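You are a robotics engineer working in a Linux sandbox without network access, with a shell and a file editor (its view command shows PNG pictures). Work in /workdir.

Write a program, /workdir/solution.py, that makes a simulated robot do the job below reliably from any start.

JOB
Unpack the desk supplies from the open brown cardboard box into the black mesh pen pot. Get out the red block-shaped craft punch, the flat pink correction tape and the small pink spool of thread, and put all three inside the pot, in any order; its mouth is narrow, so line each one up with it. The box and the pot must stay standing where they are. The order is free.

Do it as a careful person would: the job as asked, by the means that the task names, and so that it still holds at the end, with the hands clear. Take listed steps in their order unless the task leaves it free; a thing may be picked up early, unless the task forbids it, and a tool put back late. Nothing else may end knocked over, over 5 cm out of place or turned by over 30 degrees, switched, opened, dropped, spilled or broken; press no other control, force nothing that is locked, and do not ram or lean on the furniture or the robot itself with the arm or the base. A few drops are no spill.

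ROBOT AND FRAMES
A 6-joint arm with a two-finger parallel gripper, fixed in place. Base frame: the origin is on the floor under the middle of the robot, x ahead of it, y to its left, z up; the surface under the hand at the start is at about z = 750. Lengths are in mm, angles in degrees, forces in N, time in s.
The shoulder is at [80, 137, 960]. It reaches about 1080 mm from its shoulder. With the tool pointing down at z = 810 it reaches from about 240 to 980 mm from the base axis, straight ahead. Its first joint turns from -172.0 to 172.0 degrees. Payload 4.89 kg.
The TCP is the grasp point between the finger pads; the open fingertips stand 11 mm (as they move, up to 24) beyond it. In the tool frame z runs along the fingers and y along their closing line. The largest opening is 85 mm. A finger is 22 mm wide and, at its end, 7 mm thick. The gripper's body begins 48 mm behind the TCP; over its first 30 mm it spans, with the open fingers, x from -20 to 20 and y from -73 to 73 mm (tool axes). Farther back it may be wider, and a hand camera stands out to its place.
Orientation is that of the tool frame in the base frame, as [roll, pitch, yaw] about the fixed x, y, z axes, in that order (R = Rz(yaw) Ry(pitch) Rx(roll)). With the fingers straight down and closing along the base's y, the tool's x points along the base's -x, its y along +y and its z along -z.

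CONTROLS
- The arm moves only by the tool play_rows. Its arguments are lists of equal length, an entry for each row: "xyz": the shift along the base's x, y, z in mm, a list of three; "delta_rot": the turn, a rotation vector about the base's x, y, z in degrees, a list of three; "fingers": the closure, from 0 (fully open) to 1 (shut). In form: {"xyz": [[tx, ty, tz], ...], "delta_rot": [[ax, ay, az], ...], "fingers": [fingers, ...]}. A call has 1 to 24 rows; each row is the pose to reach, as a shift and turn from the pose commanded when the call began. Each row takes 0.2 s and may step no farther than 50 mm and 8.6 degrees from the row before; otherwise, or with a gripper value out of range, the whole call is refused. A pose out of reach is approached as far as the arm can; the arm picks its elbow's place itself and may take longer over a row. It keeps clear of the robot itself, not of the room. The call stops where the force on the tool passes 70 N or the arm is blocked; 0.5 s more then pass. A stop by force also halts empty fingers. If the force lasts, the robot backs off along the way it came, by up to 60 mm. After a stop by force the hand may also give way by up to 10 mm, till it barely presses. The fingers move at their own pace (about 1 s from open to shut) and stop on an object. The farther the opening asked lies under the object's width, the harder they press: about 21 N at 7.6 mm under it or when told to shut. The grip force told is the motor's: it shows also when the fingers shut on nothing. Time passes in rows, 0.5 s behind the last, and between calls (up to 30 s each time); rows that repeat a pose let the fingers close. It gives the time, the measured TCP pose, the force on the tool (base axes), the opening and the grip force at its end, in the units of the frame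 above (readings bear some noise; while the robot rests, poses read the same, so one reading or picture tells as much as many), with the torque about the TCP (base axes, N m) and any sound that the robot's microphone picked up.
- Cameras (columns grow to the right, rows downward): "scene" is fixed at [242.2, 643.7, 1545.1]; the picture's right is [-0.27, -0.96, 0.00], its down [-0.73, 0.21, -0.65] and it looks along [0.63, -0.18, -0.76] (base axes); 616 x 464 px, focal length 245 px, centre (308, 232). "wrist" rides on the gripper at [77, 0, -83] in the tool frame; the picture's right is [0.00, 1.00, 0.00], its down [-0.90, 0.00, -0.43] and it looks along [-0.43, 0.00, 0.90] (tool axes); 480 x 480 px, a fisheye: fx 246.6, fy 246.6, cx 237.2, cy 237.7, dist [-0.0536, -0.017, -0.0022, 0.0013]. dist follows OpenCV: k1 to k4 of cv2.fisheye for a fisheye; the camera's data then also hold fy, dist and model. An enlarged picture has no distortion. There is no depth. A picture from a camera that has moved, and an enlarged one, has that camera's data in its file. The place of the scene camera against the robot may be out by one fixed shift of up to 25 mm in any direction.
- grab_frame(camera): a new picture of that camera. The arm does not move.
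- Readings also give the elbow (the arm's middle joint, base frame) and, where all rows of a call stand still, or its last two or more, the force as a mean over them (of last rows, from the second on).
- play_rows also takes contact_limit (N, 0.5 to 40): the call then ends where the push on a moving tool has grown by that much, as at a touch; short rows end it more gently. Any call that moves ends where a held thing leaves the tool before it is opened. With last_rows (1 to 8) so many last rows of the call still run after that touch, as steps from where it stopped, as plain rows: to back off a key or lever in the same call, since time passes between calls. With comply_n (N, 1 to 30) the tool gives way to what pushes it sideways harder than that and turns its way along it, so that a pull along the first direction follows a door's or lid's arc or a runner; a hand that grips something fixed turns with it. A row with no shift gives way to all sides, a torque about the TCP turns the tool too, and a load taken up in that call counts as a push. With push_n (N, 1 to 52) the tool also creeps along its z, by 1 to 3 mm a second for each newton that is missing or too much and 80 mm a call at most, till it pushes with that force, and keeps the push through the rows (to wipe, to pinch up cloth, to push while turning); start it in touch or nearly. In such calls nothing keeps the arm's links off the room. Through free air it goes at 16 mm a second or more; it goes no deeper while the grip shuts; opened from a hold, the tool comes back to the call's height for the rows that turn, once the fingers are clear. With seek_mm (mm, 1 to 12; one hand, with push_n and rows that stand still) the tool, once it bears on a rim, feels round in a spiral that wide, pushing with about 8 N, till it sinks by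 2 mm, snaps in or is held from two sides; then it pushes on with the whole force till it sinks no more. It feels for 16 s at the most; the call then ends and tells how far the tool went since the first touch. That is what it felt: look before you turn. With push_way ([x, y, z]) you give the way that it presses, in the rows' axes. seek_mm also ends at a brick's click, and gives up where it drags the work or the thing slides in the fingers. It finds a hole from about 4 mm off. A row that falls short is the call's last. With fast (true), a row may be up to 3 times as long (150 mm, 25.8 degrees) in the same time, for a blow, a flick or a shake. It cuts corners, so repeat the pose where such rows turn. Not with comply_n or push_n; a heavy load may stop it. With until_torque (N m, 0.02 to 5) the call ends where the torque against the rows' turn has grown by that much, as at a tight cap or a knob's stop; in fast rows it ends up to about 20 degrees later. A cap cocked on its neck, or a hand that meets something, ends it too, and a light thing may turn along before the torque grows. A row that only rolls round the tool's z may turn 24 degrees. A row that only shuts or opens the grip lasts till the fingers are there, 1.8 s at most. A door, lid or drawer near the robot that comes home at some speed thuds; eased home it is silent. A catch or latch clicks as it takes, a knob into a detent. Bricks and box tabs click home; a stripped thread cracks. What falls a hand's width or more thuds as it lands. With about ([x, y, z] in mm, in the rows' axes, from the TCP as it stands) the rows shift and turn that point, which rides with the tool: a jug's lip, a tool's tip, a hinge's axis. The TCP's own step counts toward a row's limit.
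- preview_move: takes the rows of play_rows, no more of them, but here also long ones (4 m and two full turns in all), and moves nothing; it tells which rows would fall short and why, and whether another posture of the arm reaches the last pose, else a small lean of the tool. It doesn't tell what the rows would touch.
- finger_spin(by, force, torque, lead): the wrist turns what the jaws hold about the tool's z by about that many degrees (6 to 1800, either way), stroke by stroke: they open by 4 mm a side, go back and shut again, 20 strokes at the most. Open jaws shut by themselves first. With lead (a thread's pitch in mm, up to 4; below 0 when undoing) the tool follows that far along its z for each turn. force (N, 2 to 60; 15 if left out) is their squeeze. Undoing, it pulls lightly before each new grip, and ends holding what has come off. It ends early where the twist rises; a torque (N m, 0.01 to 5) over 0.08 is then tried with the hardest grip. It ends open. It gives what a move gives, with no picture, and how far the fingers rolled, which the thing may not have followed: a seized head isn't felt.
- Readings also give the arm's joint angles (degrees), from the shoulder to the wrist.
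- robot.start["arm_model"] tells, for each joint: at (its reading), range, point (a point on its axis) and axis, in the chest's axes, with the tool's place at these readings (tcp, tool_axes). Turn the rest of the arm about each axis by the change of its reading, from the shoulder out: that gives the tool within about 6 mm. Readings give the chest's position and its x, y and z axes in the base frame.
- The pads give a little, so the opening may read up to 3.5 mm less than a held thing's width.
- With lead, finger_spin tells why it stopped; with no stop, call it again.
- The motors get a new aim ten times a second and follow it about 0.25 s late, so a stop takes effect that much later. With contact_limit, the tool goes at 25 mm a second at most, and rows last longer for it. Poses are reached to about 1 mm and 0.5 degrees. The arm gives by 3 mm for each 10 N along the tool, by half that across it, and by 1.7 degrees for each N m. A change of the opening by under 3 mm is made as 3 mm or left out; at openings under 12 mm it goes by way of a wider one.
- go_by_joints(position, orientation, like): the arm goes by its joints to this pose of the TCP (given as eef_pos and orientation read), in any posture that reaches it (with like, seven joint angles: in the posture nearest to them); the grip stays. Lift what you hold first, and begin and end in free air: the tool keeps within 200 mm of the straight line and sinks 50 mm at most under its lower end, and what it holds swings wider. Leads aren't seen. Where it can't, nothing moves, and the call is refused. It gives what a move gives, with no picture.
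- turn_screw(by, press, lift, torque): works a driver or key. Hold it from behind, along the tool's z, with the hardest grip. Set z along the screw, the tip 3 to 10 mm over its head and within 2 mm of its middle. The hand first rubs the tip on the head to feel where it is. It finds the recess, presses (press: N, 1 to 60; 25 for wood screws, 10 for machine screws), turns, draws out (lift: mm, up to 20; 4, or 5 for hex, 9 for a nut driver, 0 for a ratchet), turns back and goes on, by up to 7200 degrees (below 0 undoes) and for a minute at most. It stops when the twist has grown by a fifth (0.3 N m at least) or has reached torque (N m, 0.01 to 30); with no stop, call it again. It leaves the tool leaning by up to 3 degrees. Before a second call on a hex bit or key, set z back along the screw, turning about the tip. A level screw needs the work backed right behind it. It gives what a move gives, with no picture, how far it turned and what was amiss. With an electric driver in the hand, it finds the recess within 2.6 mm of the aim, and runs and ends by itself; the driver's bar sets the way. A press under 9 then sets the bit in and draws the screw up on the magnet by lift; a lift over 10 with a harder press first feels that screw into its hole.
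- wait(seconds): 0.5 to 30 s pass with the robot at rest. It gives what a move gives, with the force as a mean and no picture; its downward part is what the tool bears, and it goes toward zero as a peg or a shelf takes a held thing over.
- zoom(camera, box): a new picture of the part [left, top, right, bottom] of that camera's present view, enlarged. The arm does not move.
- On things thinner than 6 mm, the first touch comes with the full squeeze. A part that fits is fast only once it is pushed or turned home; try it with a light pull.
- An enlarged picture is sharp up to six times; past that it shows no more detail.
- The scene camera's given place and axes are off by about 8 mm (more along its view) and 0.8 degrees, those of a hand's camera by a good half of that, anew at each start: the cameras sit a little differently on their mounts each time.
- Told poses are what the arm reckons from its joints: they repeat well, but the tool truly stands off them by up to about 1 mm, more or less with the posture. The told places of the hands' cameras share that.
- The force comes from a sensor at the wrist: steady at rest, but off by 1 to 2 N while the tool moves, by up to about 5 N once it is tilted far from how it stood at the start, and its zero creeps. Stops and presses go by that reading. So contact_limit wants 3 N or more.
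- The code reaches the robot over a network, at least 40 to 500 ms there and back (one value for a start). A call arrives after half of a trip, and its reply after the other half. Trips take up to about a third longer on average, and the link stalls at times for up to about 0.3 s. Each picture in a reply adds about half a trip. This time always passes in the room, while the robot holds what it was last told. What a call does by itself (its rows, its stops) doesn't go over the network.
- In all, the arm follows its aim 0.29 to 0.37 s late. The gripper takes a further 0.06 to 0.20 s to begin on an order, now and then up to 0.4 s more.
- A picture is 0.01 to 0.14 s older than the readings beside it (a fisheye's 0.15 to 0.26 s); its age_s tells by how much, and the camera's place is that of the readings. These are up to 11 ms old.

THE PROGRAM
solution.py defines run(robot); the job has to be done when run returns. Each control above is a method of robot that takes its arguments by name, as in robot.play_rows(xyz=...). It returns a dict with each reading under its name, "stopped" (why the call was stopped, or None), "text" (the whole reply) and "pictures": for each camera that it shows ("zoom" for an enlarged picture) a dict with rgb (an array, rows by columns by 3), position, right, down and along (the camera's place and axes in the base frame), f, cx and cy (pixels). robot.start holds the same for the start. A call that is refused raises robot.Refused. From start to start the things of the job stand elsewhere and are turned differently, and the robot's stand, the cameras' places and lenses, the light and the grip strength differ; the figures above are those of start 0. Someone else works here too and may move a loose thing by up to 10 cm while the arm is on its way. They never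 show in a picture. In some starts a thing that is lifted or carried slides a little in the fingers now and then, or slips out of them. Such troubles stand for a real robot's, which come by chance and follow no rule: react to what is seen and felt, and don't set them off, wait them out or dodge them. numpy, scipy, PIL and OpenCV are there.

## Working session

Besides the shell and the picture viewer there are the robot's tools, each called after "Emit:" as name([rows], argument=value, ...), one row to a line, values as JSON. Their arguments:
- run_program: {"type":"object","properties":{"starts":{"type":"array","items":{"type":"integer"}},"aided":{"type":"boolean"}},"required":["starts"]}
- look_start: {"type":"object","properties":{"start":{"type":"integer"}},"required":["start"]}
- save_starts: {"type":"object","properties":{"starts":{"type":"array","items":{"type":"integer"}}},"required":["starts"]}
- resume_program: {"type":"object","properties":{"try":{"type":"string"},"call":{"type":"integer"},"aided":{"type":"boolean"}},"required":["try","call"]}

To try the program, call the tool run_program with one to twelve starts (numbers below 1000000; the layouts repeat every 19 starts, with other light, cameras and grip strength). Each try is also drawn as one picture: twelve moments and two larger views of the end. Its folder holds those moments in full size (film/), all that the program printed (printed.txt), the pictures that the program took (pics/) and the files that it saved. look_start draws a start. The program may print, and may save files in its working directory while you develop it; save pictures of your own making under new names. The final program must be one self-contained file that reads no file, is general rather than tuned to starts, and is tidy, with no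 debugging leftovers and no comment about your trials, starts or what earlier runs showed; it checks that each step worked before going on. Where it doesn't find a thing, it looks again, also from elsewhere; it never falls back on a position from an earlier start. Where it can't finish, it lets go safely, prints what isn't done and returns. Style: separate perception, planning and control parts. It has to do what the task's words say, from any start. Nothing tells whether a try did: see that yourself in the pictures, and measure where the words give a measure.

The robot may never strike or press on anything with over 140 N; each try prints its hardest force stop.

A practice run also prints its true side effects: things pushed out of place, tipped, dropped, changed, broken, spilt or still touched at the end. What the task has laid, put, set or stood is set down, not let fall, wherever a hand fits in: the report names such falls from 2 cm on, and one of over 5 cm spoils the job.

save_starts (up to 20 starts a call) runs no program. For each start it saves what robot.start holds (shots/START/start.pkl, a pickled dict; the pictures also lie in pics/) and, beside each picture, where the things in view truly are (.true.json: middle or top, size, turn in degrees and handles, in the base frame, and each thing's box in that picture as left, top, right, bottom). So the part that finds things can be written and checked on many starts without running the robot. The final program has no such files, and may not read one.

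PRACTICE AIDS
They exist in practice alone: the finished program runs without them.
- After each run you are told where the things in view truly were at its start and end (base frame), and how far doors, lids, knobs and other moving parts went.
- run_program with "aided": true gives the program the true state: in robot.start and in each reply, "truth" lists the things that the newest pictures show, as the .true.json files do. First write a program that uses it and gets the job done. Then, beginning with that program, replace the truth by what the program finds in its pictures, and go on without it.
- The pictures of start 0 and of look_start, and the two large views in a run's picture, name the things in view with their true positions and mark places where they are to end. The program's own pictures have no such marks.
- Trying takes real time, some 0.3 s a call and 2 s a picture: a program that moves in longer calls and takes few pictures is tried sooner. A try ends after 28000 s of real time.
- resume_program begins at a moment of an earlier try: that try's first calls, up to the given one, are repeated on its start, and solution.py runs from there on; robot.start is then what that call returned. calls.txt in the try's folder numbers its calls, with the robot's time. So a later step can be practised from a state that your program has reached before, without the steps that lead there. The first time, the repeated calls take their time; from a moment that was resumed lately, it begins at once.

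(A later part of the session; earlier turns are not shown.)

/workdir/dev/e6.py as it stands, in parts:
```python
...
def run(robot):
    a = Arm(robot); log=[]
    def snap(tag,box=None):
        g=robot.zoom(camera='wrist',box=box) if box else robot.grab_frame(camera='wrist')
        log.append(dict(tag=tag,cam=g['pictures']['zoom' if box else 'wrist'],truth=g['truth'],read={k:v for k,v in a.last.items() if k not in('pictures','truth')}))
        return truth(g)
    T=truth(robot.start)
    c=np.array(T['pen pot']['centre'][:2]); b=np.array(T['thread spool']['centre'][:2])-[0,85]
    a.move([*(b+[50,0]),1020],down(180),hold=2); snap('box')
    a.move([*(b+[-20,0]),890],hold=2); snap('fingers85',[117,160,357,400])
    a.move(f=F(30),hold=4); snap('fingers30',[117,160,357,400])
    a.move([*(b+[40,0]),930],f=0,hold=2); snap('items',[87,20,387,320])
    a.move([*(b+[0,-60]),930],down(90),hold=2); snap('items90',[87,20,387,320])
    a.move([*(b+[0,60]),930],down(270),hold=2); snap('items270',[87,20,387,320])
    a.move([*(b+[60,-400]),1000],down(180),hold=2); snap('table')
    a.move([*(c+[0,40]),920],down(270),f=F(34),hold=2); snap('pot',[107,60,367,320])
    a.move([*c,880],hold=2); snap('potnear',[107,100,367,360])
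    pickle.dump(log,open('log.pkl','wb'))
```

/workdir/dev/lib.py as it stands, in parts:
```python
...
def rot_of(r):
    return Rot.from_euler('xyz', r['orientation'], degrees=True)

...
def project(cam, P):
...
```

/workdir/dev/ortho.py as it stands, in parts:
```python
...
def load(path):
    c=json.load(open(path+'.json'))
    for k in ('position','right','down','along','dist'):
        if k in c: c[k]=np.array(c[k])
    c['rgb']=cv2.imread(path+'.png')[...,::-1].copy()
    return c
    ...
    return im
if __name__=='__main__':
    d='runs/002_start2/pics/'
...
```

Emit:
run_program(starts=[0,1,4,5,6,7,9,10,12,14,15,17], aided=true)

```text
start 0: the program ran to its end; ended at 28 s after 19 calls; force stops 0; side effects: none; picture: runs/008_start0/film.png
truly, at the start (base frame, mm): correction tape middle [640.0, 110.0, 760.0], turned -90.0 degrees; pen pot middle [730.0, -64.0, 799.0], turned -145.0 degrees; craft punch middle [640.0, 200.0, 765.0], turned -90.0 degrees; thread spool middle [640.0, 285.0, 774.0], turned -90.0 degrees; sachets stock box middle [640.0, 200.0, 808.0], turned 0.0 degrees; punch button middle [638.0, 200.0, 785.0], slid to -0.0 (shut 0.0, open 6.0); bead bracelet middle [860.0, 76.0, 755.0], turned -90.0 degrees; reading sticker middle [868.0, 144.0, 750.0], turned -90.0 degrees; blossom note pack middle [867.0, 219.0, 751.0], turned -90.0 degrees; review notepad middle [879.0, -52.0, 752.0], turned -89.0 degrees; flower ruler middle [901.0, 24.0, 751.0], turned -89.0 degrees
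truly, at the end (base frame, mm): correction tape middle [640.0, 110.0, 760.0], turned -90.0 degrees; pen pot middle [730.0, -64.0, 799.0], turned -145.0 degrees; craft punch middle [640.0, 200.0, 765.0], turned -90.0 degrees; thread spool middle [640.0, 285.0, 774.0], turned -90.0 degrees; review notepad middle [879.0, -52.0, 752.0], turned -89.0 degrees; bead bracelet middle [860.0, 76.0, 755.0], turned -90.0 degrees; chilli sticker sheet middle [889.0, -170.0, 750.0], its own corners [[798.0, -110.0, 750.0], [801.0, -233.0, 751.0], [979.0, -230.0, 750.0], [977.0, -107.0, 750.0]], 100% lying open; flower ruler middle [901.0, 24.0, 751.0], turned -89.0 degrees; tube cap middle [921.0, -225.0, 764.0], turned 87.0 degrees; bouquet sticker middle [926.0, 84.0, 750.0], turned -90.0 degrees; reading sticker middle [868.0, 144.0, 750.0], turned -90.0 degrees; dark rose sticker middle [979.0, -15.0, 750.0], turned -90.0 degrees; cushion sticker middle [985.0, -62.0, 750.0], turned -90.0 degrees; eye patch sachet middle [870.0, -285.0, 754.0], turned -85.0 degrees; sachets stock box middle [640.0, 200.0, 808.0], turned 0.0 degrees; punch button middle [638.0, 200.0, 785.0], slid to -0.0 (shut 0.0, open 6.0)
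truly, parts that move: punch button slides from 0 (shut) to 6 (open) mm: -0 at the start, -0 to -0 on the way, -0 at the end

start 1: the program ran to its end; ended at 36 s after 19 calls; force stops 0; side effects: none; picture: runs/008_start1/film.png
truly, at the start (base frame, mm): correction tape middle [640.0, 110.0, 760.0], turned -90.0 degrees; pen pot middle [660.0, -354.0, 799.0], turned -150.0 degrees; craft punch middle [640.0, 200.0, 765.0], turned -90.0 degrees; thread spool middle [640.0, 285.0, 774.0], turned -90.0 degrees; sachets stock box middle [640.0, 200.0, 808.0], turned 0.0 degrees; punch button middle [638.0, 200.0, 785.0], slid to -0.0 (shut 0.0, open 6.0)
truly, at the end (base frame, mm): pen pot middle [660.0, -354.0, 799.0], turned -150.0 degrees; craft punch middle [640.0, 200.0, 765.0], turned -90.0 degrees; thread spool middle [640.0, 285.0, 774.0], turned -90.0 degrees; eye patch sachet middle [870.0, -285.0, 754.0], turned -85.0 degrees; face mask sachet middle [879.0, -375.0, 751.0], turned -88.0 degrees; tube cap middle [921.0, -225.0, 764.0], turned 87.0 degrees; chilli sticker sheet middle [889.0, -170.0, 750.0], its own corners [[798.0, -110.0, 750.0], [801.0, -233.0, 751.0], [979.0, -230.0, 750.0], [977.0, -107.0, 750.0]], 100% lying open; hand cream tube middle [977.0, -228.0, 760.0], turned 87.0 degrees; lip mask sachet middle [992.0, -285.0, 752.0], turned -89.0 degrees; towel bear middle [1024.0, -397.0, 772.0]; review notepad middle [879.0, -52.0, 752.0], turned -89.0 degrees; shower steamer middle [1046.0, -326.0, 760.0], turned -90.0 degrees; heart powder puff middle [1083.0, -311.0, 781.0], turned -90.0 degrees; organza sponge bag middle [1096.0, -249.0, 777.0], turned -90.0 degrees; index tab pack middle [1062.0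, -174.0, 751.0], turned -91.0 degrees
truly, parts that move: punch button slides from 0 (shut) to 6 (open) mm: -0 at the start, -0 to -0 on the way, -0 at the end

start 4: the program ran to its end; ended at 31 s after 19 calls; force stops 0; side effects: none; picture: runs/008_start4/film.png
truly, at the start (base frame, mm): correction tape middle [590.0, 110.0, 760.0], turned -90.0 degrees; pen pot middle [492.0, -283.0, 799.0], turned 87.0 degrees; craft punch middle [590.0, 200.0, 765.0], turned -90.0 degrees; thread spool middle [590.0, 285.0, 774.0], turned -90.0 degrees; sachets stock box middle [590.0, 200.0, 808.0], turned 0.0 degrees; punch button middle [588.0, 200.0, 785.0], slid to -0.0 (shut 0.0, open 6.0); bead bracelet middle [810.0, 76.0, 755.0], turned -90.0 degrees; reading sticker middle [818.0, 144.0, 750.0], turned -90.0 degrees; blossom note pack middle [817.0, 219.0, 751.0], turned -90.0 degrees; flower ruler middle [851.0, 24.0, 751.0], turned -89.0 degrees; review notepad middle [829.0, -52.0, 752.0], turned -89.0 degrees
truly, at the end (base frame, mm): pen pot middle [492.0, -283.0, 799.0], turned 87.0 degrees; craft punch middle [590.0, 200.0, 765.0], turned -90.0 degrees; thread spool middle [590.0, 285.0, 774.0], turned -90.0 degrees; eye patch sachet middle [820.0, -285.0, 754.0], turned -85.0 degrees; face mask sachet middle [829.0, -375.0, 751.0], turned -88.0 degrees; chilli sticker sheet middle [839.0, -170.0, 750.0], its own corners [[748.0, -110.0, 750.0], [751.0, -233.0, 751.0], [929.0, -230.0, 750.0], [927.0, -107.0, 750.0]], 100% lying open; tube cap middle [871.0, -225.0, 764.0], turned 87.0 degrees; review notepad middle [829.0, -52.0, 752.0], turned -89.0 degrees; hand cream tube middle [927.0, -228.0, 760.0], turned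 87.0 degrees
truly, parts that move: punch button slides from 0 (shut) to 6 (open) mm: -0 at the start, -0 to -0 on the way, -0 at the end

start 5: the program ran to its end; ended at 30 s after 19 calls; force stops 0; side effects: none; picture: runs/008_start5/film.png
truly, at the start (base frame, mm): correction tape middle [640.0, 60.0, 760.0], turned -90.0 degrees; pen pot middle [739.0, -152.0, 799.0], turned -131.0 degrees; craft punch middle [640.0, 150.0, 765.0], turned -90.0 degrees; thread spool middle [640.0, 235.0, 774.0], turned -90.0 degrees; sachets stock box middle [640.0, 150.0, 808.0], turned 0.0 degrees; punch button middle [638.0, 150.0, 785.0], slid to -0.0 (shut 0.0, open 6.0)
truly, at the end (base frame, mm): pen pot middle [739.0, -152.0, 799.0], turned -131.0 degrees; craft punch middle [640.0, 150.0, 765.0], turned -90.0 degrees; review notepad middle [879.0, -102.0, 752.0], turned -89.0 degrees; chilli sticker sheet middle [889.0, -220.0, 750.0], its own corners [[798.0, -160.0, 750.0], [801.0, -283.0, 751.0], [980.0, -280.0, 750.0], [977.0, -156.0, 750.0]], 100% lying open; flower ruler middle [901.0, -26.0, 751.0], turned -89.0 degrees; tube cap middle [921.0, -275.0, 764.0], turned 87.0 degrees; eye patch sachet middle [870.0, -335.0, 754.0], turned -85.0 degrees; cushion sticker middle [985.0, -112.0, 750.0], turned -90.0 degrees; dark rose sticker middle [979.0, -65.0, 750.0], turned -90.0 degrees; hand cream tube middle [977.0, -278.0, 760.0], turned 87.0 degrees; bouquet sticker middle [926.0, 34.0, 750.0], turned -90.0 degrees; reading sticker middle [868.0, 94.0, 750.0], turned -90.0 degrees; tweezer arm middle [1044.0, -133.0, 754.0], turned to -0.0 degrees (shut 0.0, open 3.0); sachets stock box middle [640.0, 150.0, 808.0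], turned 0.0 degrees; tweezers middle [1049.0, -136.0, 751.0], turned 3.0 degrees; face mask sachet middle [879.0, -424.0, 751.0], turned -88.0 degrees
truly, parts that move: punch button slides from 0 (shut) to 6 (open) mm: -0 at the start, -0 to -0 on the way, -0 at the end; tweezer arm turns from 0 (shut) to 3 (open) degrees: -0 at the start, -0 to -0 on the way, -0 at the end

start 6: the program ran to its end; ended at 33 s after 19 calls; force stops 0; side effects: none; picture: runs/008_start6/film.png
truly, at the start (base frame, mm): correction tape middle [690.0, 160.0, 760.0], turned -90.0 degrees; pen pot middle [626.0, -298.0, 799.0], turned -20.0 degrees; craft punch middle [690.0, 250.0, 765.0], turned -90.0 degrees; thread spool middle [690.0, 335.0, 774.0], turned -90.0 degrees
truly, at the end (base frame, mm): correction tape middle [690.0, 160.0, 760.0], turned -90.0 degrees; pen pot middle [626.0, -298.0, 799.0], turned -20.0 degrees; craft punch middle [690.0, 250.0, 765.0], turned -90.0 degrees; thread spool middle [690.0, 335.0, 774.0], turned -90.0 degrees; eye patch sachet middle [920.0, -235.0, 754.0], turned -85.0 degrees; face mask sachet middle [929.0, -324.0, 751.0], turned -88.0 degrees; chilli sticker sheet middle [939.0, -120.0, 750.0], its own corners [[848.0, -60.0, 750.0], [851.0, -183.0, 751.0], [1030.0, -180.0, 750.0], [1027.0, -56.0, 750.0]], 100% lying open; tube cap middle [971.0, -175.0, 764.0], turned 87.0 degrees; hand cream tube middle [1027.0, -178.0, 760.0], turned 87.0 degrees; lip mask sachet middle [1042.0, -235.0, 752.0], turned -89.0 degrees; review notepad middle [929.0, -2.0, 752.0], turned -89.0 degrees
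truly, parts that move: punch button slides from 0 (shut) to 6 (open) mm: -0 at the start, -0 to -0 on the way, -0 at the end

start 7: the program ran to its end; ended at 36 s after 19 calls; force stops 0; side effects: none; picture: runs/008_start7/film.png
truly, at the start (base frame, mm): correction tape middle [690.0, 110.0, 760.0], turned -90.0 degrees; pen pot middle [785.0, -135.0, 799.0], turned 137.0 degrees; craft punch middle [690.0, 200.0, 765.0], turned -90.0 degrees; thread spool middle [690.0, 285.0, 774.0], turned -90.0 degrees; sachets stock box middle [690.0, 200.0, 808.0], turned 0.0 degrees; punch button middle [688.0, 200.0, 785.0], slid to -0.0 (shut 0.0, open 6.0)
truly, at the end (base frame, mm): correction tape middle [690.0, 110.0, 760.0], turned -90.0 degrees; pen pot middle [785.0, -135.0, 799.0], turned 137.0 degrees; craft punch middle [690.0, 200.0, 765.0], turned -90.0 degrees; thread spool middle [690.0, 285.0, 774.0], turned -90.0 degrees; chilli sticker sheet middle [939.0, -170.0, 750.0], its own corners [[848.0, -110.0, 750.0], [851.0, -233.0, 751.0], [1030.0, -230.0, 750.0], [1027.0, -106.0, 750.0]], 100% lying open; review notepad middle [929.0, -52.0, 752.0], turned -89.0 degrees; tube cap middle [971.0, -225.0, 764.0], turned 87.0 degrees; eye patch sachet middle [920.0, -285.0, 754.0], turned -85.0 degrees; flower ruler middle [951.0, 24.0, 751.0], turned -89.0 degrees; bead bracelet middle [910.0, 76.0, 755.0], turned -90.0 degrees; hand cream tube middle [1027.0, -228.0, 760.0], turned 87.0 degrees; cushion sticker middle [1035.0, -62.0, 750.0], turned -90.0 degrees; dark rose sticker middle [1029.0, -15.0, 750.0], turned -90.0 degrees; face mask sachet middle [929.0, -374.0, 751.0], turned -88.0 degrees; bouquet sticker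 middle [976.0, 84.0, 750.0], turned -90.0 degrees; lip mask sachet middle [1042.0, -285.0, 752.0], turned -89.0 degrees
truly, parts that move: punch button slides from 0 (shut) to 6 (open) mm: -0 at the start, -0 to -0 on the way, -0 at the end

start 9: the program ran to its end; ended at 31 s after 19 calls; force stops 0; side effects: none; picture: runs/008_start9/film.png
truly, at the start (base frame, mm): correction tape middle [590.0, 160.0, 760.0], turned -90.0 degrees; pen pot middle [675.0, -79.0, 799.0], turned 140.0 degrees; craft punch middle [590.0, 250.0, 765.0], turned -90.0 degrees; thread spool middle [590.0, 335.0, 774.0], turned -90.0 degrees
truly, at the end (base frame, mm): correction tape middle [590.0, 160.0, 760.0], turned -90.0 degrees; pen pot middle [675.0, -79.0, 799.0], turned 140.0 degrees; craft punch middle [590.0, 250.0, 765.0], turned -90.0 degrees; thread spool middle [590.0, 335.0, 774.0], turned -90.0 degrees; chilli sticker sheet middle [839.0, -120.0, 750.0], its own corners [[748.0, -60.0, 750.0], [751.0, -183.0, 751.0], [929.0, -180.0, 750.0], [927.0, -57.0, 750.0]], 100% lying open; review notepad middle [829.0, -2.0, 752.0], turned -89.0 degrees; tube cap middle [871.0, -175.0, 764.0], turned 87.0 degrees; eye patch sachet middle [820.0, -235.0, 754.0], turned -85.0 degrees; flower ruler middle [851.0, 74.0, 751.0], turned -89.0 degrees; bead bracelet middle [810.0, 126.0, 755.0], turned -90.0 degrees; hand cream tube middle [927.0, -178.0, 760.0], turned 87.0 degrees; cushion sticker middle [935.0, -12.0, 750.0], turned -90.0 degrees; dark rose sticker middle [929.0, 35.0, 750.0], turned -90.0 degrees; face mask sachet middle [829.0, -325.0, 751.0], turned -88.0 degrees; bouquet sticker middle [876.0, 134.0, 750.0], turned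 -90.0 degrees; reading sticker middle [818.0, 194.0, 750.0], turned -90.0 degrees
truly, parts that move: punch button slides from 0 (shut) to 6 (open) mm: -0 at the start, -0 to -0 on the way, -0 at the end

start 10: the program ran to its end; ended at 34 s after 19 calls; force stops 0; side effects: none; picture: runs/008_start10/film.png
truly, at the start (base frame, mm): pen pot middle [662.0, -361.0, 799.0], turned -123.0 degrees; craft punch middle [590.0, 200.0, 765.0], turned -90.0 degrees; thread spool middle [590.0, 285.0, 774.0], turned -90.0 degrees; sachets stock box middle [590.0, 200.0, 808.0], turned 0.0 degrees; punch button middle [588.0, 200.0, 785.0], slid to -0.0 (shut 0.0, open 6.0)
truly, at the end (base frame, mm): pen pot middle [662.0, -361.0, 799.0], turned -123.0 degrees; craft punch middle [590.0, 200.0, 765.0], turned -90.0 degrees; thread spool middle [590.0, 285.0, 774.0], turned -90.0 degrees; face mask sachet middle [829.0, -374.0, 751.0], turned -88.0 degrees; eye patch sachet middle [820.0, -285.0, 754.0], turned -85.0 degrees; tube cap middle [871.0, -225.0, 764.0], turned 87.0 degrees; chilli sticker sheet middle [839.0, -170.0, 750.0], its own corners [[748.0, -110.0, 750.0], [751.0, -233.0, 751.0], [930.0, -230.0, 750.0], [927.0, -106.0, 750.0]], 100% lying open; hand cream tube middle [927.0, -228.0, 760.0], turned 87.0 degrees; lip mask sachet middle [942.0, -285.0, 752.0], turned -89.0 degrees; towel bear middle [974.0, -397.0, 772.0]; shower steamer middle [996.0, -325.0, 760.0], turned -90.0 degrees; review notepad middle [829.0, -52.0, 752.0], turned -89.0 degrees; heart powder puff middle [1033.0, -310.0, 781.0], turned -90.0 degrees; organza sponge bag middle [1046.0, -249.0, 777.0], turned -90.0 degrees; index tab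 pack middle [1012.0, -174.0, 751.0], turned -91.0 degrees; cushion sticker middle [935.0, -62.0, 750.0], turned -90.0 degrees
truly, parts that move: punch button slides from 0 (shut) to 6 (open) mm: -0 at the start, -0 to -0 on the way, -0 at the end

start 12: the program ran to its end; ended at 31 s after 19 calls; force stops 0; side effects: none; picture: runs/008_start12/film.png
truly, at the start (base frame, mm): correction tape middle [690.0, 160.0, 760.0], turned -90.0 degrees; pen pot middle [602.0, -70.0, 799.0], turned 82.0 degrees; craft punch middle [690.0, 250.0, 765.0], turned -90.0 degrees; thread spool middle [690.0, 335.0, 774.0], turned -90.0 degrees
truly, at the end (base frame, mm): correction tape middle [690.0, 160.0, 760.0], turned -90.0 degrees; pen pot middle [602.0, -70.0, 799.0], turned 82.0 degrees; craft punch middle [690.0, 250.0, 765.0], turned -90.0 degrees; thread spool middle [690.0, 335.0, 774.0], turned -90.0 degrees; sachets stock box middle [690.0, 250.0, 808.0], turned 0.0 degrees; punch button middle [688.0, 250.0, 785.0], slid to -0.0 (shut 0.0, open 6.0); review notepad middle [929.0, -2.0, 752.0], turned -89.0 degrees; chilli sticker sheet middle [939.0, -120.0, 750.0], its own corners [[848.0, -60.0, 750.0], [851.0, -183.0, 751.0], [1029.0, -180.0, 750.0], [1027.0, -57.0, 750.0]], 100% lying open; eye patch sachet middle [920.0, -235.0, 754.0], turned -85.0 degrees; bead bracelet middle [910.0, 126.0, 755.0], turned -90.0 degrees; flower ruler middle [951.0, 74.0, 751.0], turned -89.0 degrees; tube cap middle [971.0, -175.0, 764.0], turned 87.0 degrees; reading sticker middle [918.0, 194.0, 750.0], turned -90.0 degrees; face mask sachet middle [929.0, -325.0, 751.0], turned -88.0 degrees; bouquet sticker middle [976.0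, 134.0, 750.0], turned -90.0 degrees; hand cream tube middle [1027.0, -178.0, 760.0], turned 87.0 degrees
truly, parts that move: punch button slides from 0 (shut) to 6 (open) mm: -0 at the start, -0 to -0 on the way, -0 at the end

start 14: the program ran to its end; ended at 30 s after 19 calls; force stops 0; side effects: none; picture: runs/008_start14/film.png
truly, at the start (base frame, mm): correction tape middle [690.0, 60.0, 760.0], turned -90.0 degrees; pen pot middle [781.0, -329.0, 799.0], turned 117.0 degrees; craft punch middle [690.0, 150.0, 765.0], turned -90.0 degrees; thread spool middle [690.0, 235.0, 774.0], turned -90.0 degrees; sachets stock box middle [690.0, 150.0, 808.0], turned 0.0 degrees; punch button middle [688.0, 150.0, 785.0], slid to -0.0 (shut 0.0, open 6.0)
truly, at the end (base frame, mm): correction tape middle [690.0, 60.0, 760.0], turned -90.0 degrees; pen pot middle [781.0, -329.0, 799.0], turned 117.0 degrees; craft punch middle [690.0, 150.0, 765.0], turned -90.0 degrees; thread spool middle [690.0, 235.0, 774.0], turned -90.0 degrees; eye patch sachet middle [920.0, -335.0, 754.0], turned -85.0 degrees; face mask sachet middle [929.0, -424.0, 751.0], turned -88.0 degrees; tube cap middle [971.0, -275.0, 764.0], turned 87.0 degrees; chilli sticker sheet middle [939.0, -220.0, 750.0], its own corners [[848.0, -160.0, 750.0], [851.0, -283.0, 751.0], [1030.0, -280.0, 750.0], [1027.0, -156.0, 750.0]], 100% lying open; hand cream tube middle [1027.0, -278.0, 760.0], turned 87.0 degrees; lip mask sachet middle [1042.0, -335.0, 752.0], turned -89.0 degrees; review notepad middle [929.0, -102.0, 752.0], turned -89.0 degrees; towel bear middle [1074.0, -447.0, 772.0]; shower steamer middle [1096.0, -375.0, 760.0], turned -90.0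 degrees; cushion sticker middle [1035.0, -112.0, 750.0], turned -90.0 degrees; index tab pack middle [1112.0, -224.0, 751.0], turned -91.0 degrees; organza sponge bag middle [1146.0, -299.0, 777.0], turned -90.0 degrees
truly, parts that move: punch button slides from 0 (shut) to 6 (open) mm: -0 at the start, -0 to -0 on the way, -0 at the end

start 15: the program ran to its end; ended at 36 s after 19 calls; force stops 0; side effects: none; picture: runs/008_start15/film.png
truly, at the start (base frame, mm): correction tape middle [640.0, 60.0, 760.0], turned -90.0 degrees; pen pot middle [700.0, -115.0, 799.0], turned 133.0 degrees; craft punch middle [640.0, 150.0, 765.0], turned -90.0 degrees; thread spool middle [640.0, 235.0, 774.0], turned -90.0 degrees
truly, at the end (base frame, mm): pen pot middle [700.0, -115.0, 799.0], turned 133.0 degrees; craft punch middle [640.0, 150.0, 765.0], turned -90.0 degrees; thread spool middle [640.0, 235.0, 774.0], turned -90.0 degrees; review notepad middle [879.0, -102.0, 752.0], turned -89.0 degrees; bead bracelet middle [860.0, 26.0, 755.0], turned -90.0 degrees; chilli sticker sheet middle [889.0, -220.0, 750.0], its own corners [[798.0, -160.0, 750.0], [801.0, -283.0, 751.0], [979.0, -280.0, 750.0], [977.0, -157.0, 750.0]], 100% lying open; flower ruler middle [901.0, -26.0, 751.0], turned -89.0 degrees; sachets stock box middle [640.0, 150.0, 808.0], turned 0.0 degrees; punch button middle [638.0, 150.0, 785.0], slid to -0.0 (shut 0.0, open 6.0); tube cap middle [921.0, -275.0, 764.0], turned 87.0 degrees; bouquet sticker middle [926.0, 34.0, 750.0], turned -90.0 degrees; eye patch sachet middle [870.0, -335.0, 754.0], turned -85.0 degrees; dark rose sticker middle [979.0, -65.0, 750.0], turned -90.0 degrees;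 cushion sticker middle [985.0, -112.0, 750.0], turned -90.0 degrees; library card sticker middle [927.0, 89.0, 750.0], turned -90.0 degrees; hand cream tube middle [977.0, -278.0, 760.0], turned 87.0 degrees
truly, parts that move: punch button slides from 0 (shut) to 6 (open) mm: -0 at the start, -0 to -0 on the way, -0 at the end

start 17: the program ran to its end; ended at 29 s after 19 calls; force stops 0; side effects: none; picture: runs/008_start17/film.png
truly, at the start (base frame, mm): correction tape middle [690.0, 110.0, 760.0], turned -90.0 degrees; pen pot middle [696.0, -220.0, 799.0], turned 64.0 degrees; craft punch middle [690.0, 200.0, 765.0], turned -90.0 degrees; thread spool middle [690.0, 285.0, 774.0], turned -90.0 degrees
truly, at the end (base frame, mm): correction tape middle [690.0, 110.0, 760.0], turned -90.0 degrees; pen pot middle [696.0, -220.0, 799.0], turned 64.0 degrees; craft punch middle [690.0, 200.0, 765.0], turned -90.0 degrees; thread spool middle [690.0, 285.0, 774.0], turned -90.0 degrees; eye patch sachet middle [920.0, -285.0, 754.0], turned -85.0 degrees; chilli sticker sheet middle [939.0, -170.0, 750.0], its own corners [[848.0, -110.0, 750.0], [851.0, -233.0, 751.0], [1029.0, -230.0, 750.0], [1027.0, -107.0, 750.0]], 100% lying open; tube cap middle [971.0, -225.0, 764.0], turned 87.0 degrees; face mask sachet middle [929.0, -375.0, 751.0], turned -88.0 degrees; review notepad middle [929.0, -52.0, 752.0], turned -89.0 degrees; hand cream tube middle [1027.0, -228.0, 760.0], turned 87.0 degrees; lip mask sachet middle [1042.0, -285.0, 752.0], turned -89.0 degrees; flower ruler middle [951.0, 24.0, 751.0], turned -89.0 degrees; bead bracelet middle [910.0, 76.0, 755.0], turned -90.0 degrees; cushion sticker middle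 [1035.0, -62.0, 750.0], turned -90.0 degrees; dark rose sticker middle [1029.0, -15.0, 750.0], turned -90.0 degrees; index tab pack middle [1112.0, -174.0, 751.0], turned -91.0 degrees
truly, parts that move: punch button slides from 0 (shut) to 6 (open) mm: -0 at the start, -0 to -0 on the way, -0 at the end
```

```bash
cd /workdir; cat > dev/data.py <<'EOF'
import pickle,glob,cv2,numpy as np
ST=[0,1,4,5,6,7,9,10,12,14,15,17]
def logs():
    return {s:{e['tag']:e for e in pickle.load(open(f'/workdir/runs/008_start{s}/log.pkl','rb'))} for s in ST}
def sheet(ims,path,cols=4,size=None):
    ims=[np.ascontiguousarray(i) for i in ims]
    ims=[cv2.cvtColor(i,cv2.COLOR_GRAY2RGB) if i.ndim==2 else i for i in ims]
    if size: ims=[cv2.resize(i,(size,int(size*i.shape[0]/i.shape[1])),interpolation=cv2.INTER_AREA) for i in ims]
    h=max(i.shape[0] for i in ims);w=max(i.shape[1] for i in ims);cols=min(cols,len(ims))
    M=np.zeros((h*((len(ims)+cols-1)//cols),w*cols,3),np.uint8)
    for j,i in enumerate(ims): M[(j//cols)*h:(j//cols)*h+i.shape[0],(j%cols)*w:(j%cols)*w+i.shape[1]]=i
    cv2.imwrite(path,M[...,::-1])
EOF
cd dev; python3 -c "
from data import *
L=logs()
sheet([L[s][t]['cam']['rgb'] for s in (0,1,6,10,15) for t in ('box','fingers85','items','table','pot','potnear')],'/tmp/a.png',6,330)
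sheet([L[s]['fingers85']['cam']['rgb'] for s in ST[:6]],'/tmp/b.png',3)
import sys
from lib import *
for s in ST:
    e=L[s]['box'];R=rot_of(e['read']);c=e['cam']
    print(s,R.inv().apply(c['position']-e['read']['eef_pos']).round(1),R.inv().apply(c['along']).round(3),c['cx'],c['cy'],c['dist'],c['age_s'],L[s]['fingers85']['read']['grip_width'],L[s]['fingers30']['read']['grip_width'])
"
```

```text
0 [ 77.2   0.1 -82.6] [-0.431  0.001  0.902] 237.2 237.7 [-0.0536 -0.017  -0.0022  0.0013] 0.18 85.2 29.6
1 [ 76.9  -0.1 -83. ] [-0.431  0.001  0.903] 237.2 237.7 [-0.0536 -0.017  -0.0022  0.0013] 0.226 85.3 30.5
4 [ 77.1  -0.4 -82.9] [-0.429 -0.     0.904] 237.2 237.7 [-0.0536 -0.017  -0.0022  0.0013] 0.21 85.1 30.7
5 [ 76.9   0.5 -82.7] [-0.43   0.001  0.903] 237.2 237.7 [-0.0536 -0.017  -0.0022  0.0013] 0.186 85.2 29.5
6 [ 76.7   0.2 -82.9] [-0.431  0.001  0.902] 237.2 237.7 [-0.0536 -0.017  -0.0022  0.0013] 0.225 85.2 30.1
7 [ 77.3   0.3 -83.1] [-0.43  -0.     0.903] 237.2 237.7 [-0.0536 -0.017  -0.0022  0.0013] 0.221 85.1 30.4
9 [ 77.3   0.1 -83. ] [-0.431  0.     0.902] 237.2 237.7 [-0.0536 -0.017  -0.0022  0.0013] 0.169 85.0 29.6
10 [ 77.5   0.  -82.4] [-0.43  -0.001  0.903] 237.2 237.7 [-0.0536 -0.017  -0.0022  0.0013] 0.176 85.3 30.4
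12 [ 76.6   0.1 -82.7] [-0.43   0.     0.903] 237.2 237.7 [-0.0536 -0.017  -0.0022  0.0013] 0.189 85.1 30.8
14 [ 76.8  -0.3 -82.8] [-0.429 -0.     0.904] 237.2 237.7 [-0.0536 -0.017  -0.0022  0.0013] 0.162 85.3 29.7
15 [ 76.9   0.5 -82.5] [-0.432 -0.001  0.902] 237.2 237.7 [-0.0536 -0.017  -0.0022  0.0013] 0.184 85.0 30.4
17 [ 76.5  -0.3 -82.9] [-0.431 -0.     0.902] 237.2 237.7 [-0.0536 -0.017  -0.0022  0.0013] 0.193 85.1 30.3
```

View /tmp/a.png

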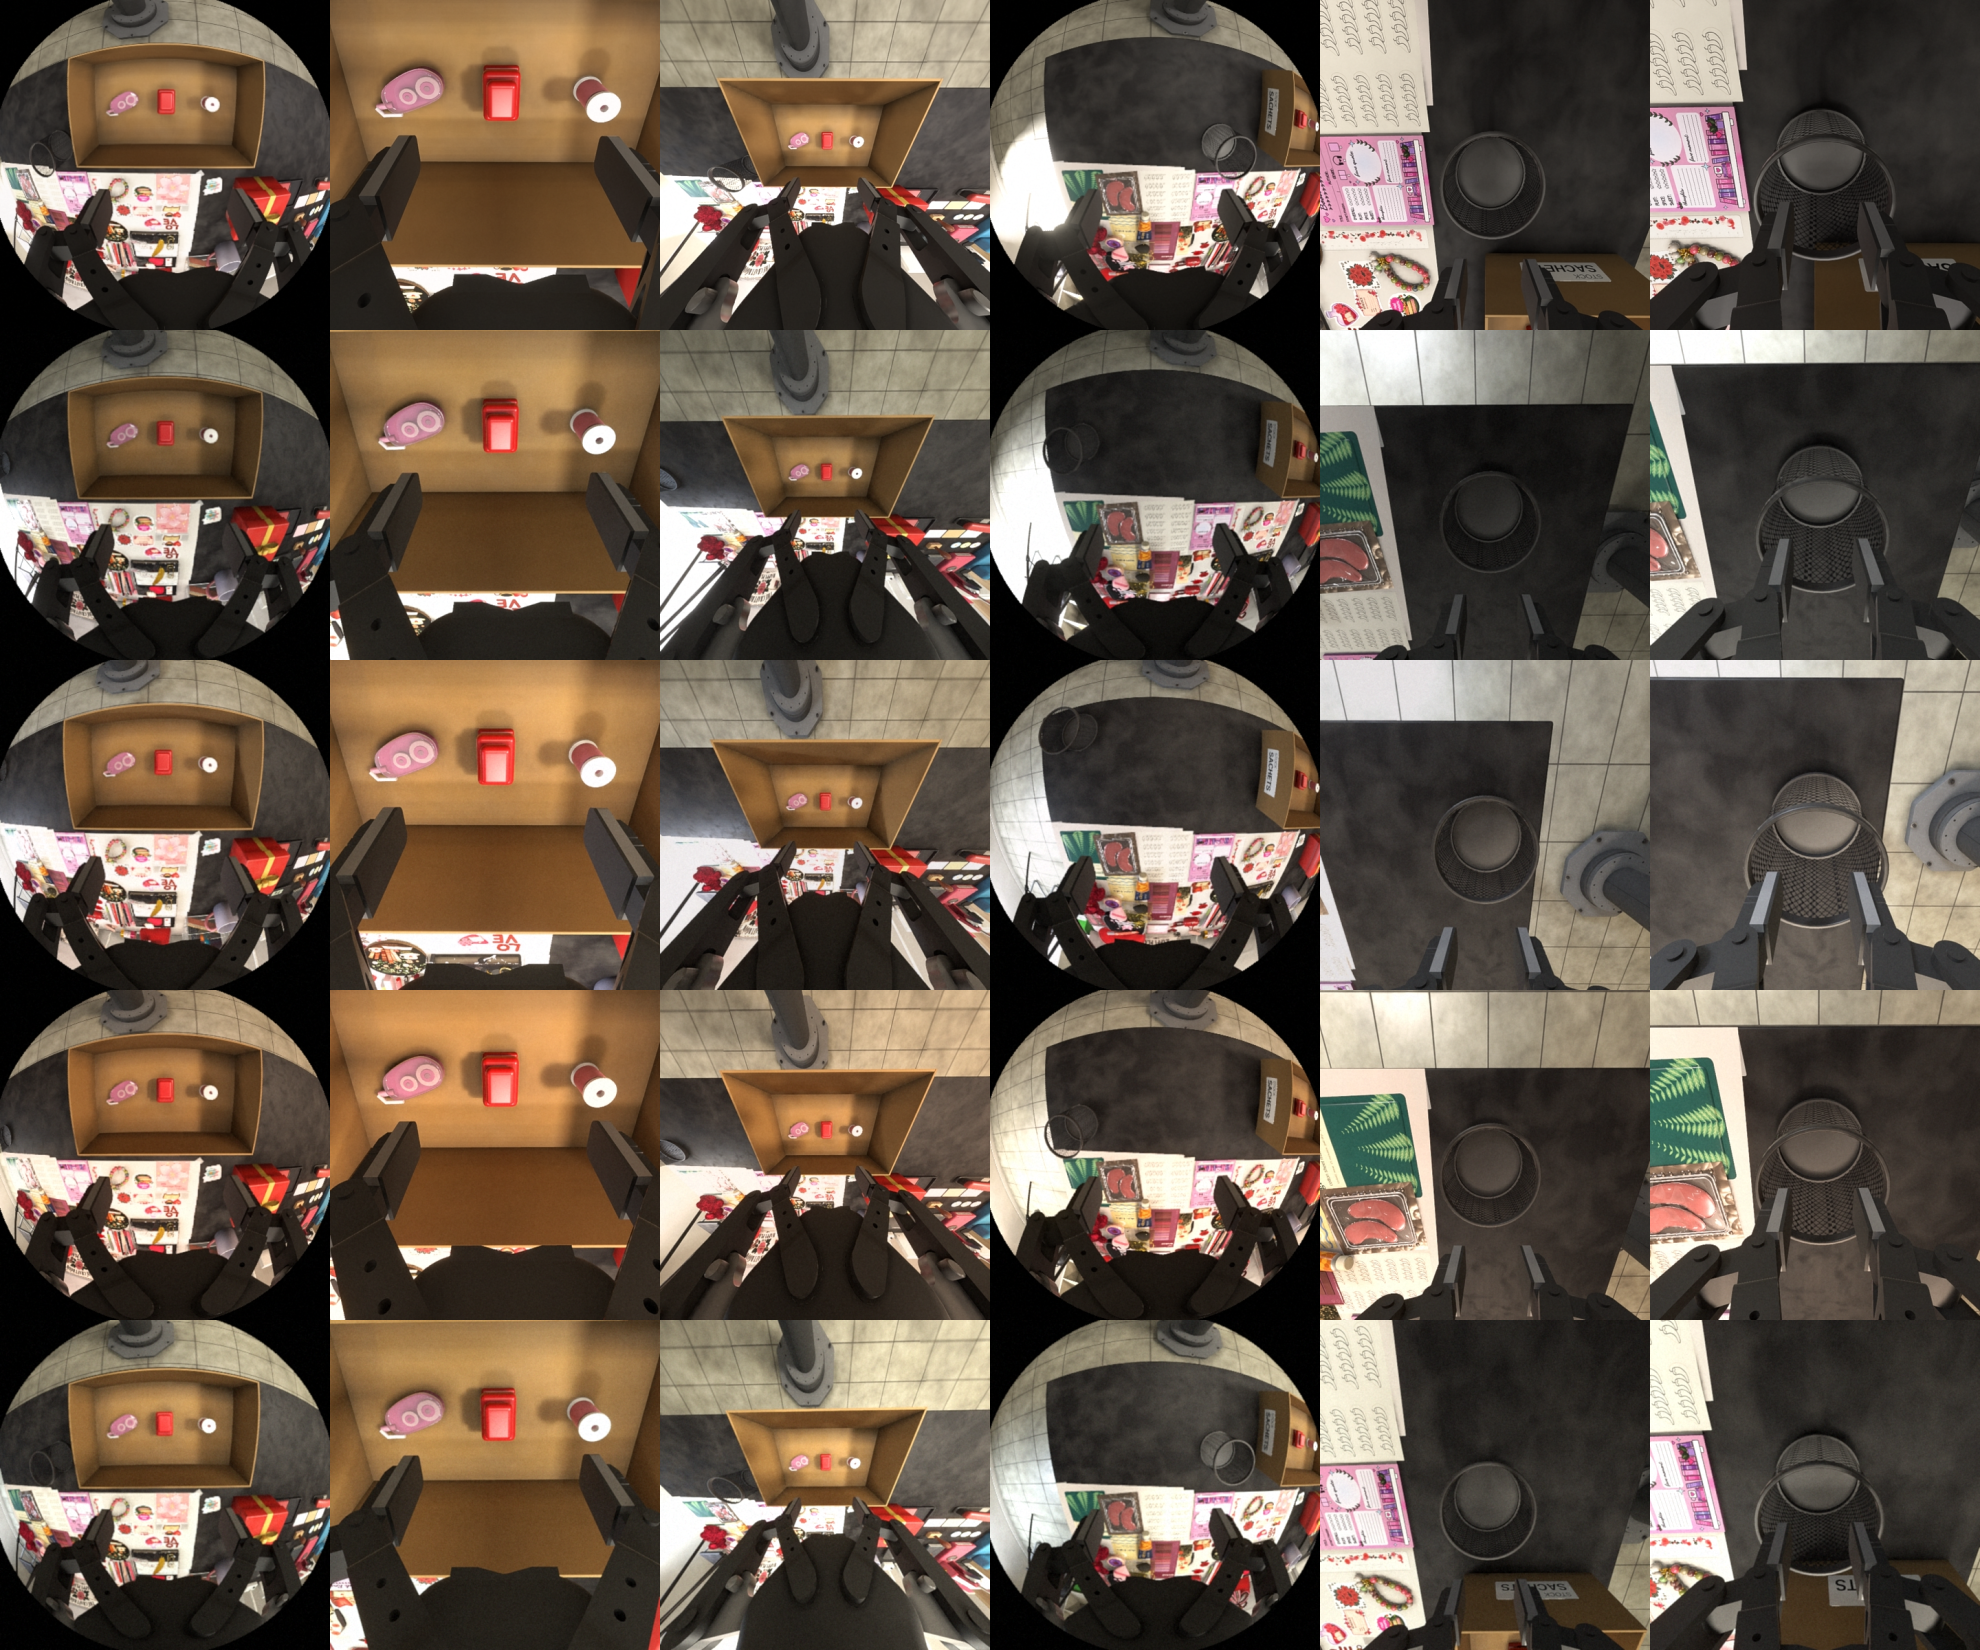

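```bash
cd /workdir/dev; cat > col.py <<'EOF'
from data import *; from lib import *
L=logs()
for s in ST:
    out=[]
    for tag in ('fingers85',):
        e=L[s][tag];cam=e['cam'];T={t['name']:t for t in e['truth']}
        b=np.array(T['craft punch']['centre'])
        hsv=cv2.cvtColor(cv2.GaussianBlur(cam['rgb'],(0,0),1).astype(np.float32)/255,cv2.COLOR_RGB2HSV)
        h=(hsv[...,0]+180)%360-180
        def stat(P,r):
            u=project(cam,P)[0].astype(int); m=np.zeros(h.shape,np.uint8); cv2.circle(m,tuple(int(v) for v in u),r,1,-1); m=m>0
            return m
        for n,P,r in (('card',b+[50,-40,-12],30),('wall',b+[92,0,50],40),('punch',b+[0,0,15],24),('tape',b+[0,-90,0],22),('spool',b+[-14,80,8],10)):
            m=stat(P,r)
            out.append(f"{n} h{np.percentile(h[m],[5,50,95]).round().astype(int)} s{(100*np.percentile(hsv[...,1][m],[5,50,95])).astype(int)} v{int(100*np.median(hsv[...,2][m]))}")
    print(s,' '.join(out))
EOF
python3 col.py
```

```text
0 card h[32 33 33] s[51 54 56] v63 wall h[28 29 30] s[63 65 68] v36 punch h[ 1  4 28] s[32 49 85] v98 tape h[-19 -18  -2] s[18 34 39] v81 spool h[ 2  5 29] s[15 51 54] v53
1 card h[32 33 34] s[51 54 56] v64 wall h[28 29 31] s[64 66 69] v33 punch h[ 1  4 25] s[28 50 87] v97 tape h[-20 -18  21] s[17 32 48] v78 spool h[ 3 11 34] s[14 43 53] v45
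4 card h[29 30 32] s[51 55 57] v56 wall h[27 28 29] s[66 69 72] v32 punch h[1 2 5] s[27 46 83] v98 tape h[-20 -18  -5] s[18 29 36] v79 spool h[ 2  6 27] s[19 51 55] v49
5 card h[29 30 31] s[49 51 53] v67 wall h[25 27 28] s[61 64 67] v35 punch h[-2 -1 22] s[26 46 83] v99 tape h[-26 -23 -14] s[20 35 40] v81 spool h[ 1  3 11] s[14 53 57] v48
6 card h[31 32 32] s[54 57 59] v74 wall h[27 28 29] s[67 70 72] v43 punch h[ 1  5 10] s[24 46 90] v99 tape h[-14 -11   5] s[19 29 36] v89 spool h[ 4 15 31] s[20 49 56] v61
7 card h[30 31 31] s[53 54 57] v67 wall h[26 27 28] s[66 68 71] v36 punch h[ 1  4 20] s[38 52 84] v84 tape h[-18 -15  -2] s[20 34 39] v73 spool h[1 3 8] s[29 54 58] v47
9 card h[28 29 30] s[53 57 59] v59 wall h[26 27 28] s[67 69 73] v33 punch h[0 2 4] s[30 49 83] v98 tape h[-20 -16  -4] s[20 31 40] v78 spool h[ 3  8 27] s[22 52 56] v51
10 card h[29 30 31] s[59 61 63] v80 wall h[25 27 27] s[71 73 75] v42 punch h[ 2  7 23] s[26 46 84] v99 tape h[-11  -7   9] s[25 38 43] v90 spool h[6 7 8] s[59 62 64] v54
12 card h[31 32 33] s[47 51 53] v67 wall h[27 29 30] s[61 64 68] v38 punch h[-1  0  5] s[17 43 86] v99 tape h[-28 -25 -17] s[15 29 34] v84 spool h[ 1  5 29] s[11 39 52] v53
14 card h[29 30 31] s[50 53 55] v65 wall h[26 27 28] s[64 67 69] v36 punch h[0 1 3] s[26 46 83] v98 tape h[-22 -20  -9] s[18 30 38] v81 spool h[ 3  5 28] s[15 50 55] v47
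15 card h[33 34 35] s[53 55 57] v71 wall h[29 30 31] s[65 67 70] v39 punch h[1 4 9] s[36 54 85] v98 tape h[-16 -13  18] s[20 34 46] v80 spool h[ 5  7 34] s[18 51 55] v55
17 card h[31 32 32] s[49 51 53] v74 wall h[27 28 29] s[63 64 67] v40 punch h[0 0 4] s[20 38 74] v99 tape h[-24 -19  -5] s[16 30 36] v89 spool h[ 2  4 25] s[19 50 53] v54
```

View /tmp/b.png

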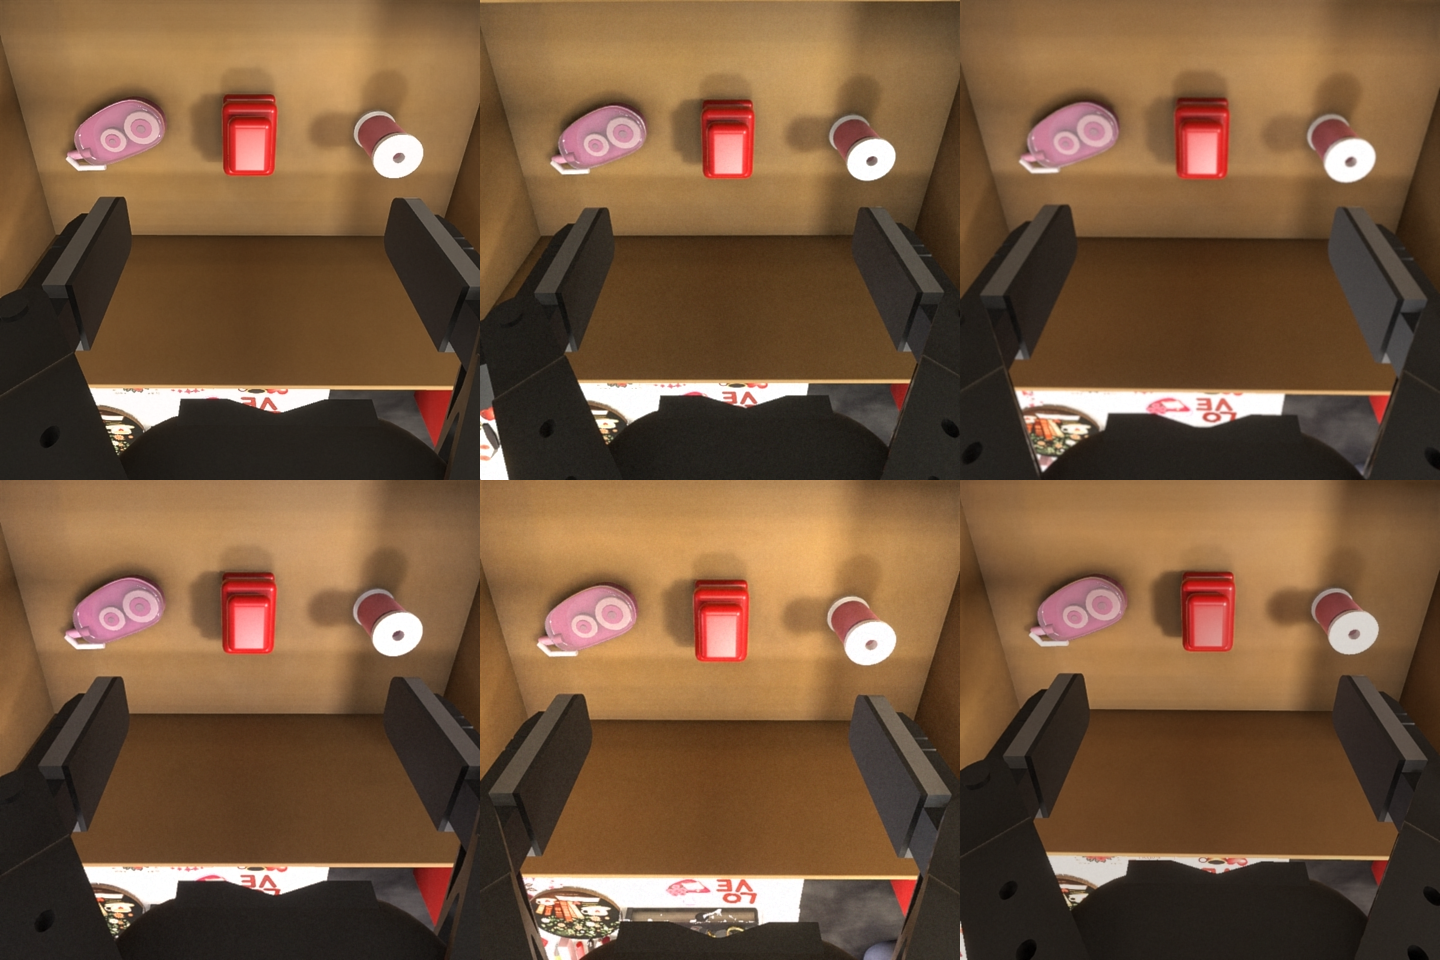

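```bash
cd /workdir/dev; cat > calib_ref.py <<'EOF'
from data import *; from lib import *
from scipy.optimize import least_squares
from scipy.ndimage import map_coordinates
L=logs()
def adj(cam,x):
    A=np.stack([cam['right'],cam['down'],cam['along']],1); U,_,V=np.linalg.svd(A); A=U@V
    c=dict(cam); c['position']=cam['position']+A@x[:3]
    B=A@Rot.from_rotvec(x[3:6],degrees=True).as_matrix(); c['right'],c['down'],c['along']=B.T
    return c
def box_edges(b,d):
    ox,oy,oz,ix,iy,iz=d; E=[]
    for hx,hy,z,k in ((ox,oy,oz,'o'),(ix,iy,iz,'i')):
        C=[np.array([b[0]+sx*hx,b[1]+sy*hy,z]) for sx,sy in ((1,1),(-1,1),(-1,-1),(1,-1))]
        E+=[(C[i],C[(i+1)%4],k) for i in range(4)]
    return E
def samples(E,n=24):
    t=np.linspace(.08,.92,n)[:,None]
    return np.vstack([a+(b-a)*t for a,b,k in E]),np.vstack([np.tile((b-a)/np.linalg.norm(b-a),(n,1)) for a,b,k in E]),np.repeat([k=='o' for a,b,k in E],n)
def search(img,u,nrm,r):
    s=np.arange(-r-1,r+1.01,.25)
    q=u[:,None]+nrm[:,None]*s[None,:,None]
    v=map_coordinates(img,[q[...,1],q[...,0]],order=3,mode='nearest')
    g=np.abs(v[:,8:]-v[:,:-8]); j=g.argmax(1)
    w=np.where((np.abs(np.arange(g.shape[1])[None]-j[:,None])<=6),np.maximum(g-.5*g.max(1,keepdims=True),0),0)+1e-12
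    off=(w*s[4:-4]).sum(1)/w.sum(1)
    return u+nrm*off[:,None],g.max(1)
if __name__=='__main__':
  res={}
  d0=np.array([95.5,155.5,866,92.5,152.5,753])
  for s in ST:
    b=[t for t in L[s]['box']['truth'] if t['name']=='craft punch'][0]['centre']
    x=np.r_[np.zeros(6),0,0]
    def dims(x): return d0+np.array([x[6],x[6],0,x[7],x[7],0])
    for r in (12,6,3,2):
        obs=[]
        for tag in ('box','items','items90','items270','fingers85','fingers30'):
            cam=L[s][tag]['cam']; c=adj(cam,x)
            f=cv2.GaussianBlur(cam['rgb'].astype(np.float32),(0,0),.7)
            card=np.clip((f[...,1]-f[...,2])/(f[...,0]+20),0,.3)/.3; lum=np.log(f.sum(2)+10)
            P,D,outer=samples(box_edges(b,dims(x)))
            u=project(c,P); t=project(c,P+D)-u; t/=np.linalg.norm(t,axis=1)[:,None]; n=np.c_[-t[:,1],t[:,0]]
            ok=(u>8).all(1)&(u<472).all(1)&((P-c['position'])@c['along']>20)
            # outer edges only where they are the silhouette, floor edges only where not hidden
            rel=c['position'][:2]-b[:2]; isx=np.abs(D[:,0])<.5
            side=np.where(isx,np.sign(P[:,0]-b[0])*rel[0]-95,np.sign(P[:,1]-b[1])*rel[1]-155)
            ok&=side<-5
            q1,g1=search(lum,u,n,r); q2,g2=search(card,u,n,r)
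            q=np.where(outer[:,None],q2,q1); ok&=np.where(outer,g2>.25,(g1>.04)&(g1<.7))
            ok&=map_coordinates(f.sum(2),[u[:,1],u[:,0]],order=1)>130
            obs.append((cam,ok,q[ok],n[ok]))
        def fun(x):
            P=samples(box_edges(b,dims(x)))[0]
            return np.r_[np.concatenate([((project(adj(cam,x),P[ok])-q)*n).sum(1) for cam,ok,q,n in obs]),x[:3]/20,x[3:6]/2]
        o=least_squares(fun,x,loss='cauchy',f_scale=max(.4,r/6)); x=o.x
    res[s]=x; print(s,x.round(2),np.median(np.abs(o.fun)).round(2),len(o.fun))
  pickle.dump(res,open('ref.pkl','wb'))
EOF
python3 calib_ref.py
```

```text
0 [-5.47  3.6   4.02  0.45 -0.09 -0.04  0.79 -0.28] 0.2 731
1 [-3.65 -2.31 -3.92 -0.15 -0.27  0.33  0.87 -0.11] 0.3 656
4 [ 0.93 -0.19  2.89  0.03 -0.44 -0.4   0.82  0.01] 0.31 627
5 [-4.11  3.08  3.49 -0.03 -0.19 -0.17  1.    0.29] 0.31 622
6 [ 1.29 -3.05  5.42 -0.19 -0.37 -0.04  0.5   0.04] 0.34 732
7 [ 0.12  2.23 -1.61 -0.58 -0.98 -0.38  1.22  0.43] 0.29 536
9 [ 2.72 -1.32 -2.11 -0.12 -0.17 -0.14  0.68 -0.  ] 0.32 685
10 [-1.97  6.17 -1.89  0.02 -0.45  0.15  1.81  0.28] 0.28 604
12 [-2.45 -3.83 -0.45 -0.42  0.01 -0.04  0.36 -0.11] 0.34 741
14 [ 1.55 -1.57  0.08 -0.11 -0.17 -0.47  0.42  0.07] 0.24 678
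15 [-1.79  1.12 -9.02  0.2  -0.37  0.49  1.31 -0.17] 0.34 733
17 [ 0.76 -0.02 -1.65 -0.54  0.55 -0.61  0.35 -0.27] 0.34 753
```

```bash
cd /workdir/dev; cat > ov.py <<'EOF'
from calib_ref import *
ref=pickle.load(open('ref.pkl','rb'))
a=np.radians(25.49)
MA=np.array([[0,1,0],[-np.cos(a),0,-np.sin(a)],[-np.sin(a),0,np.cos(a)]]).T; MP=np.array([77,0,-82.8])
def toolcam(cam,x):
    c=dict(cam); c['position']=MP; c['right'],c['down'],c['along']=MA.T
    return adj(c,x)
def tipz(w): return -77.5+np.sqrt(57.5**2-(w/2-5.7)**2)+44.5
if __name__=='__main__':
  ims=[]
  for s in (0,15,6):
    for tag in ('fingers85','fingers30'):
        e=L[s][tag]; c=toolcam(e['cam'],ref[s]); w=e['read']['grip_width']; tz=tipz(w)
        im=cv2.resize((255*(e['cam']['rgb']/255.)**.6).astype(np.uint8),None,fx=2,fy=2,interpolation=cv2.INTER_CUBIC)
        for sg in (1,-1):
            V=np.array([[x,sg*y,z] for x in (-11,11) for y in (w/2,w/2+7.5) for z in (tz,tz-37.5)])
            u=(project(c,V)+.5)*2-.5
            for i in range(8):
                for j in (1,2,4):
                    if i&j==0: cv2.line(im,tuple((u[i]*16).astype(int)),tuple((u[i|j]*16).astype(int)),(0,255,0),1,cv2.LINE_AA,4)
        ims.append(im[330:])
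  sheet(ims,'/tmp/a.png',2)
EOF
python3 ov.py
```

```text
(no output)
```

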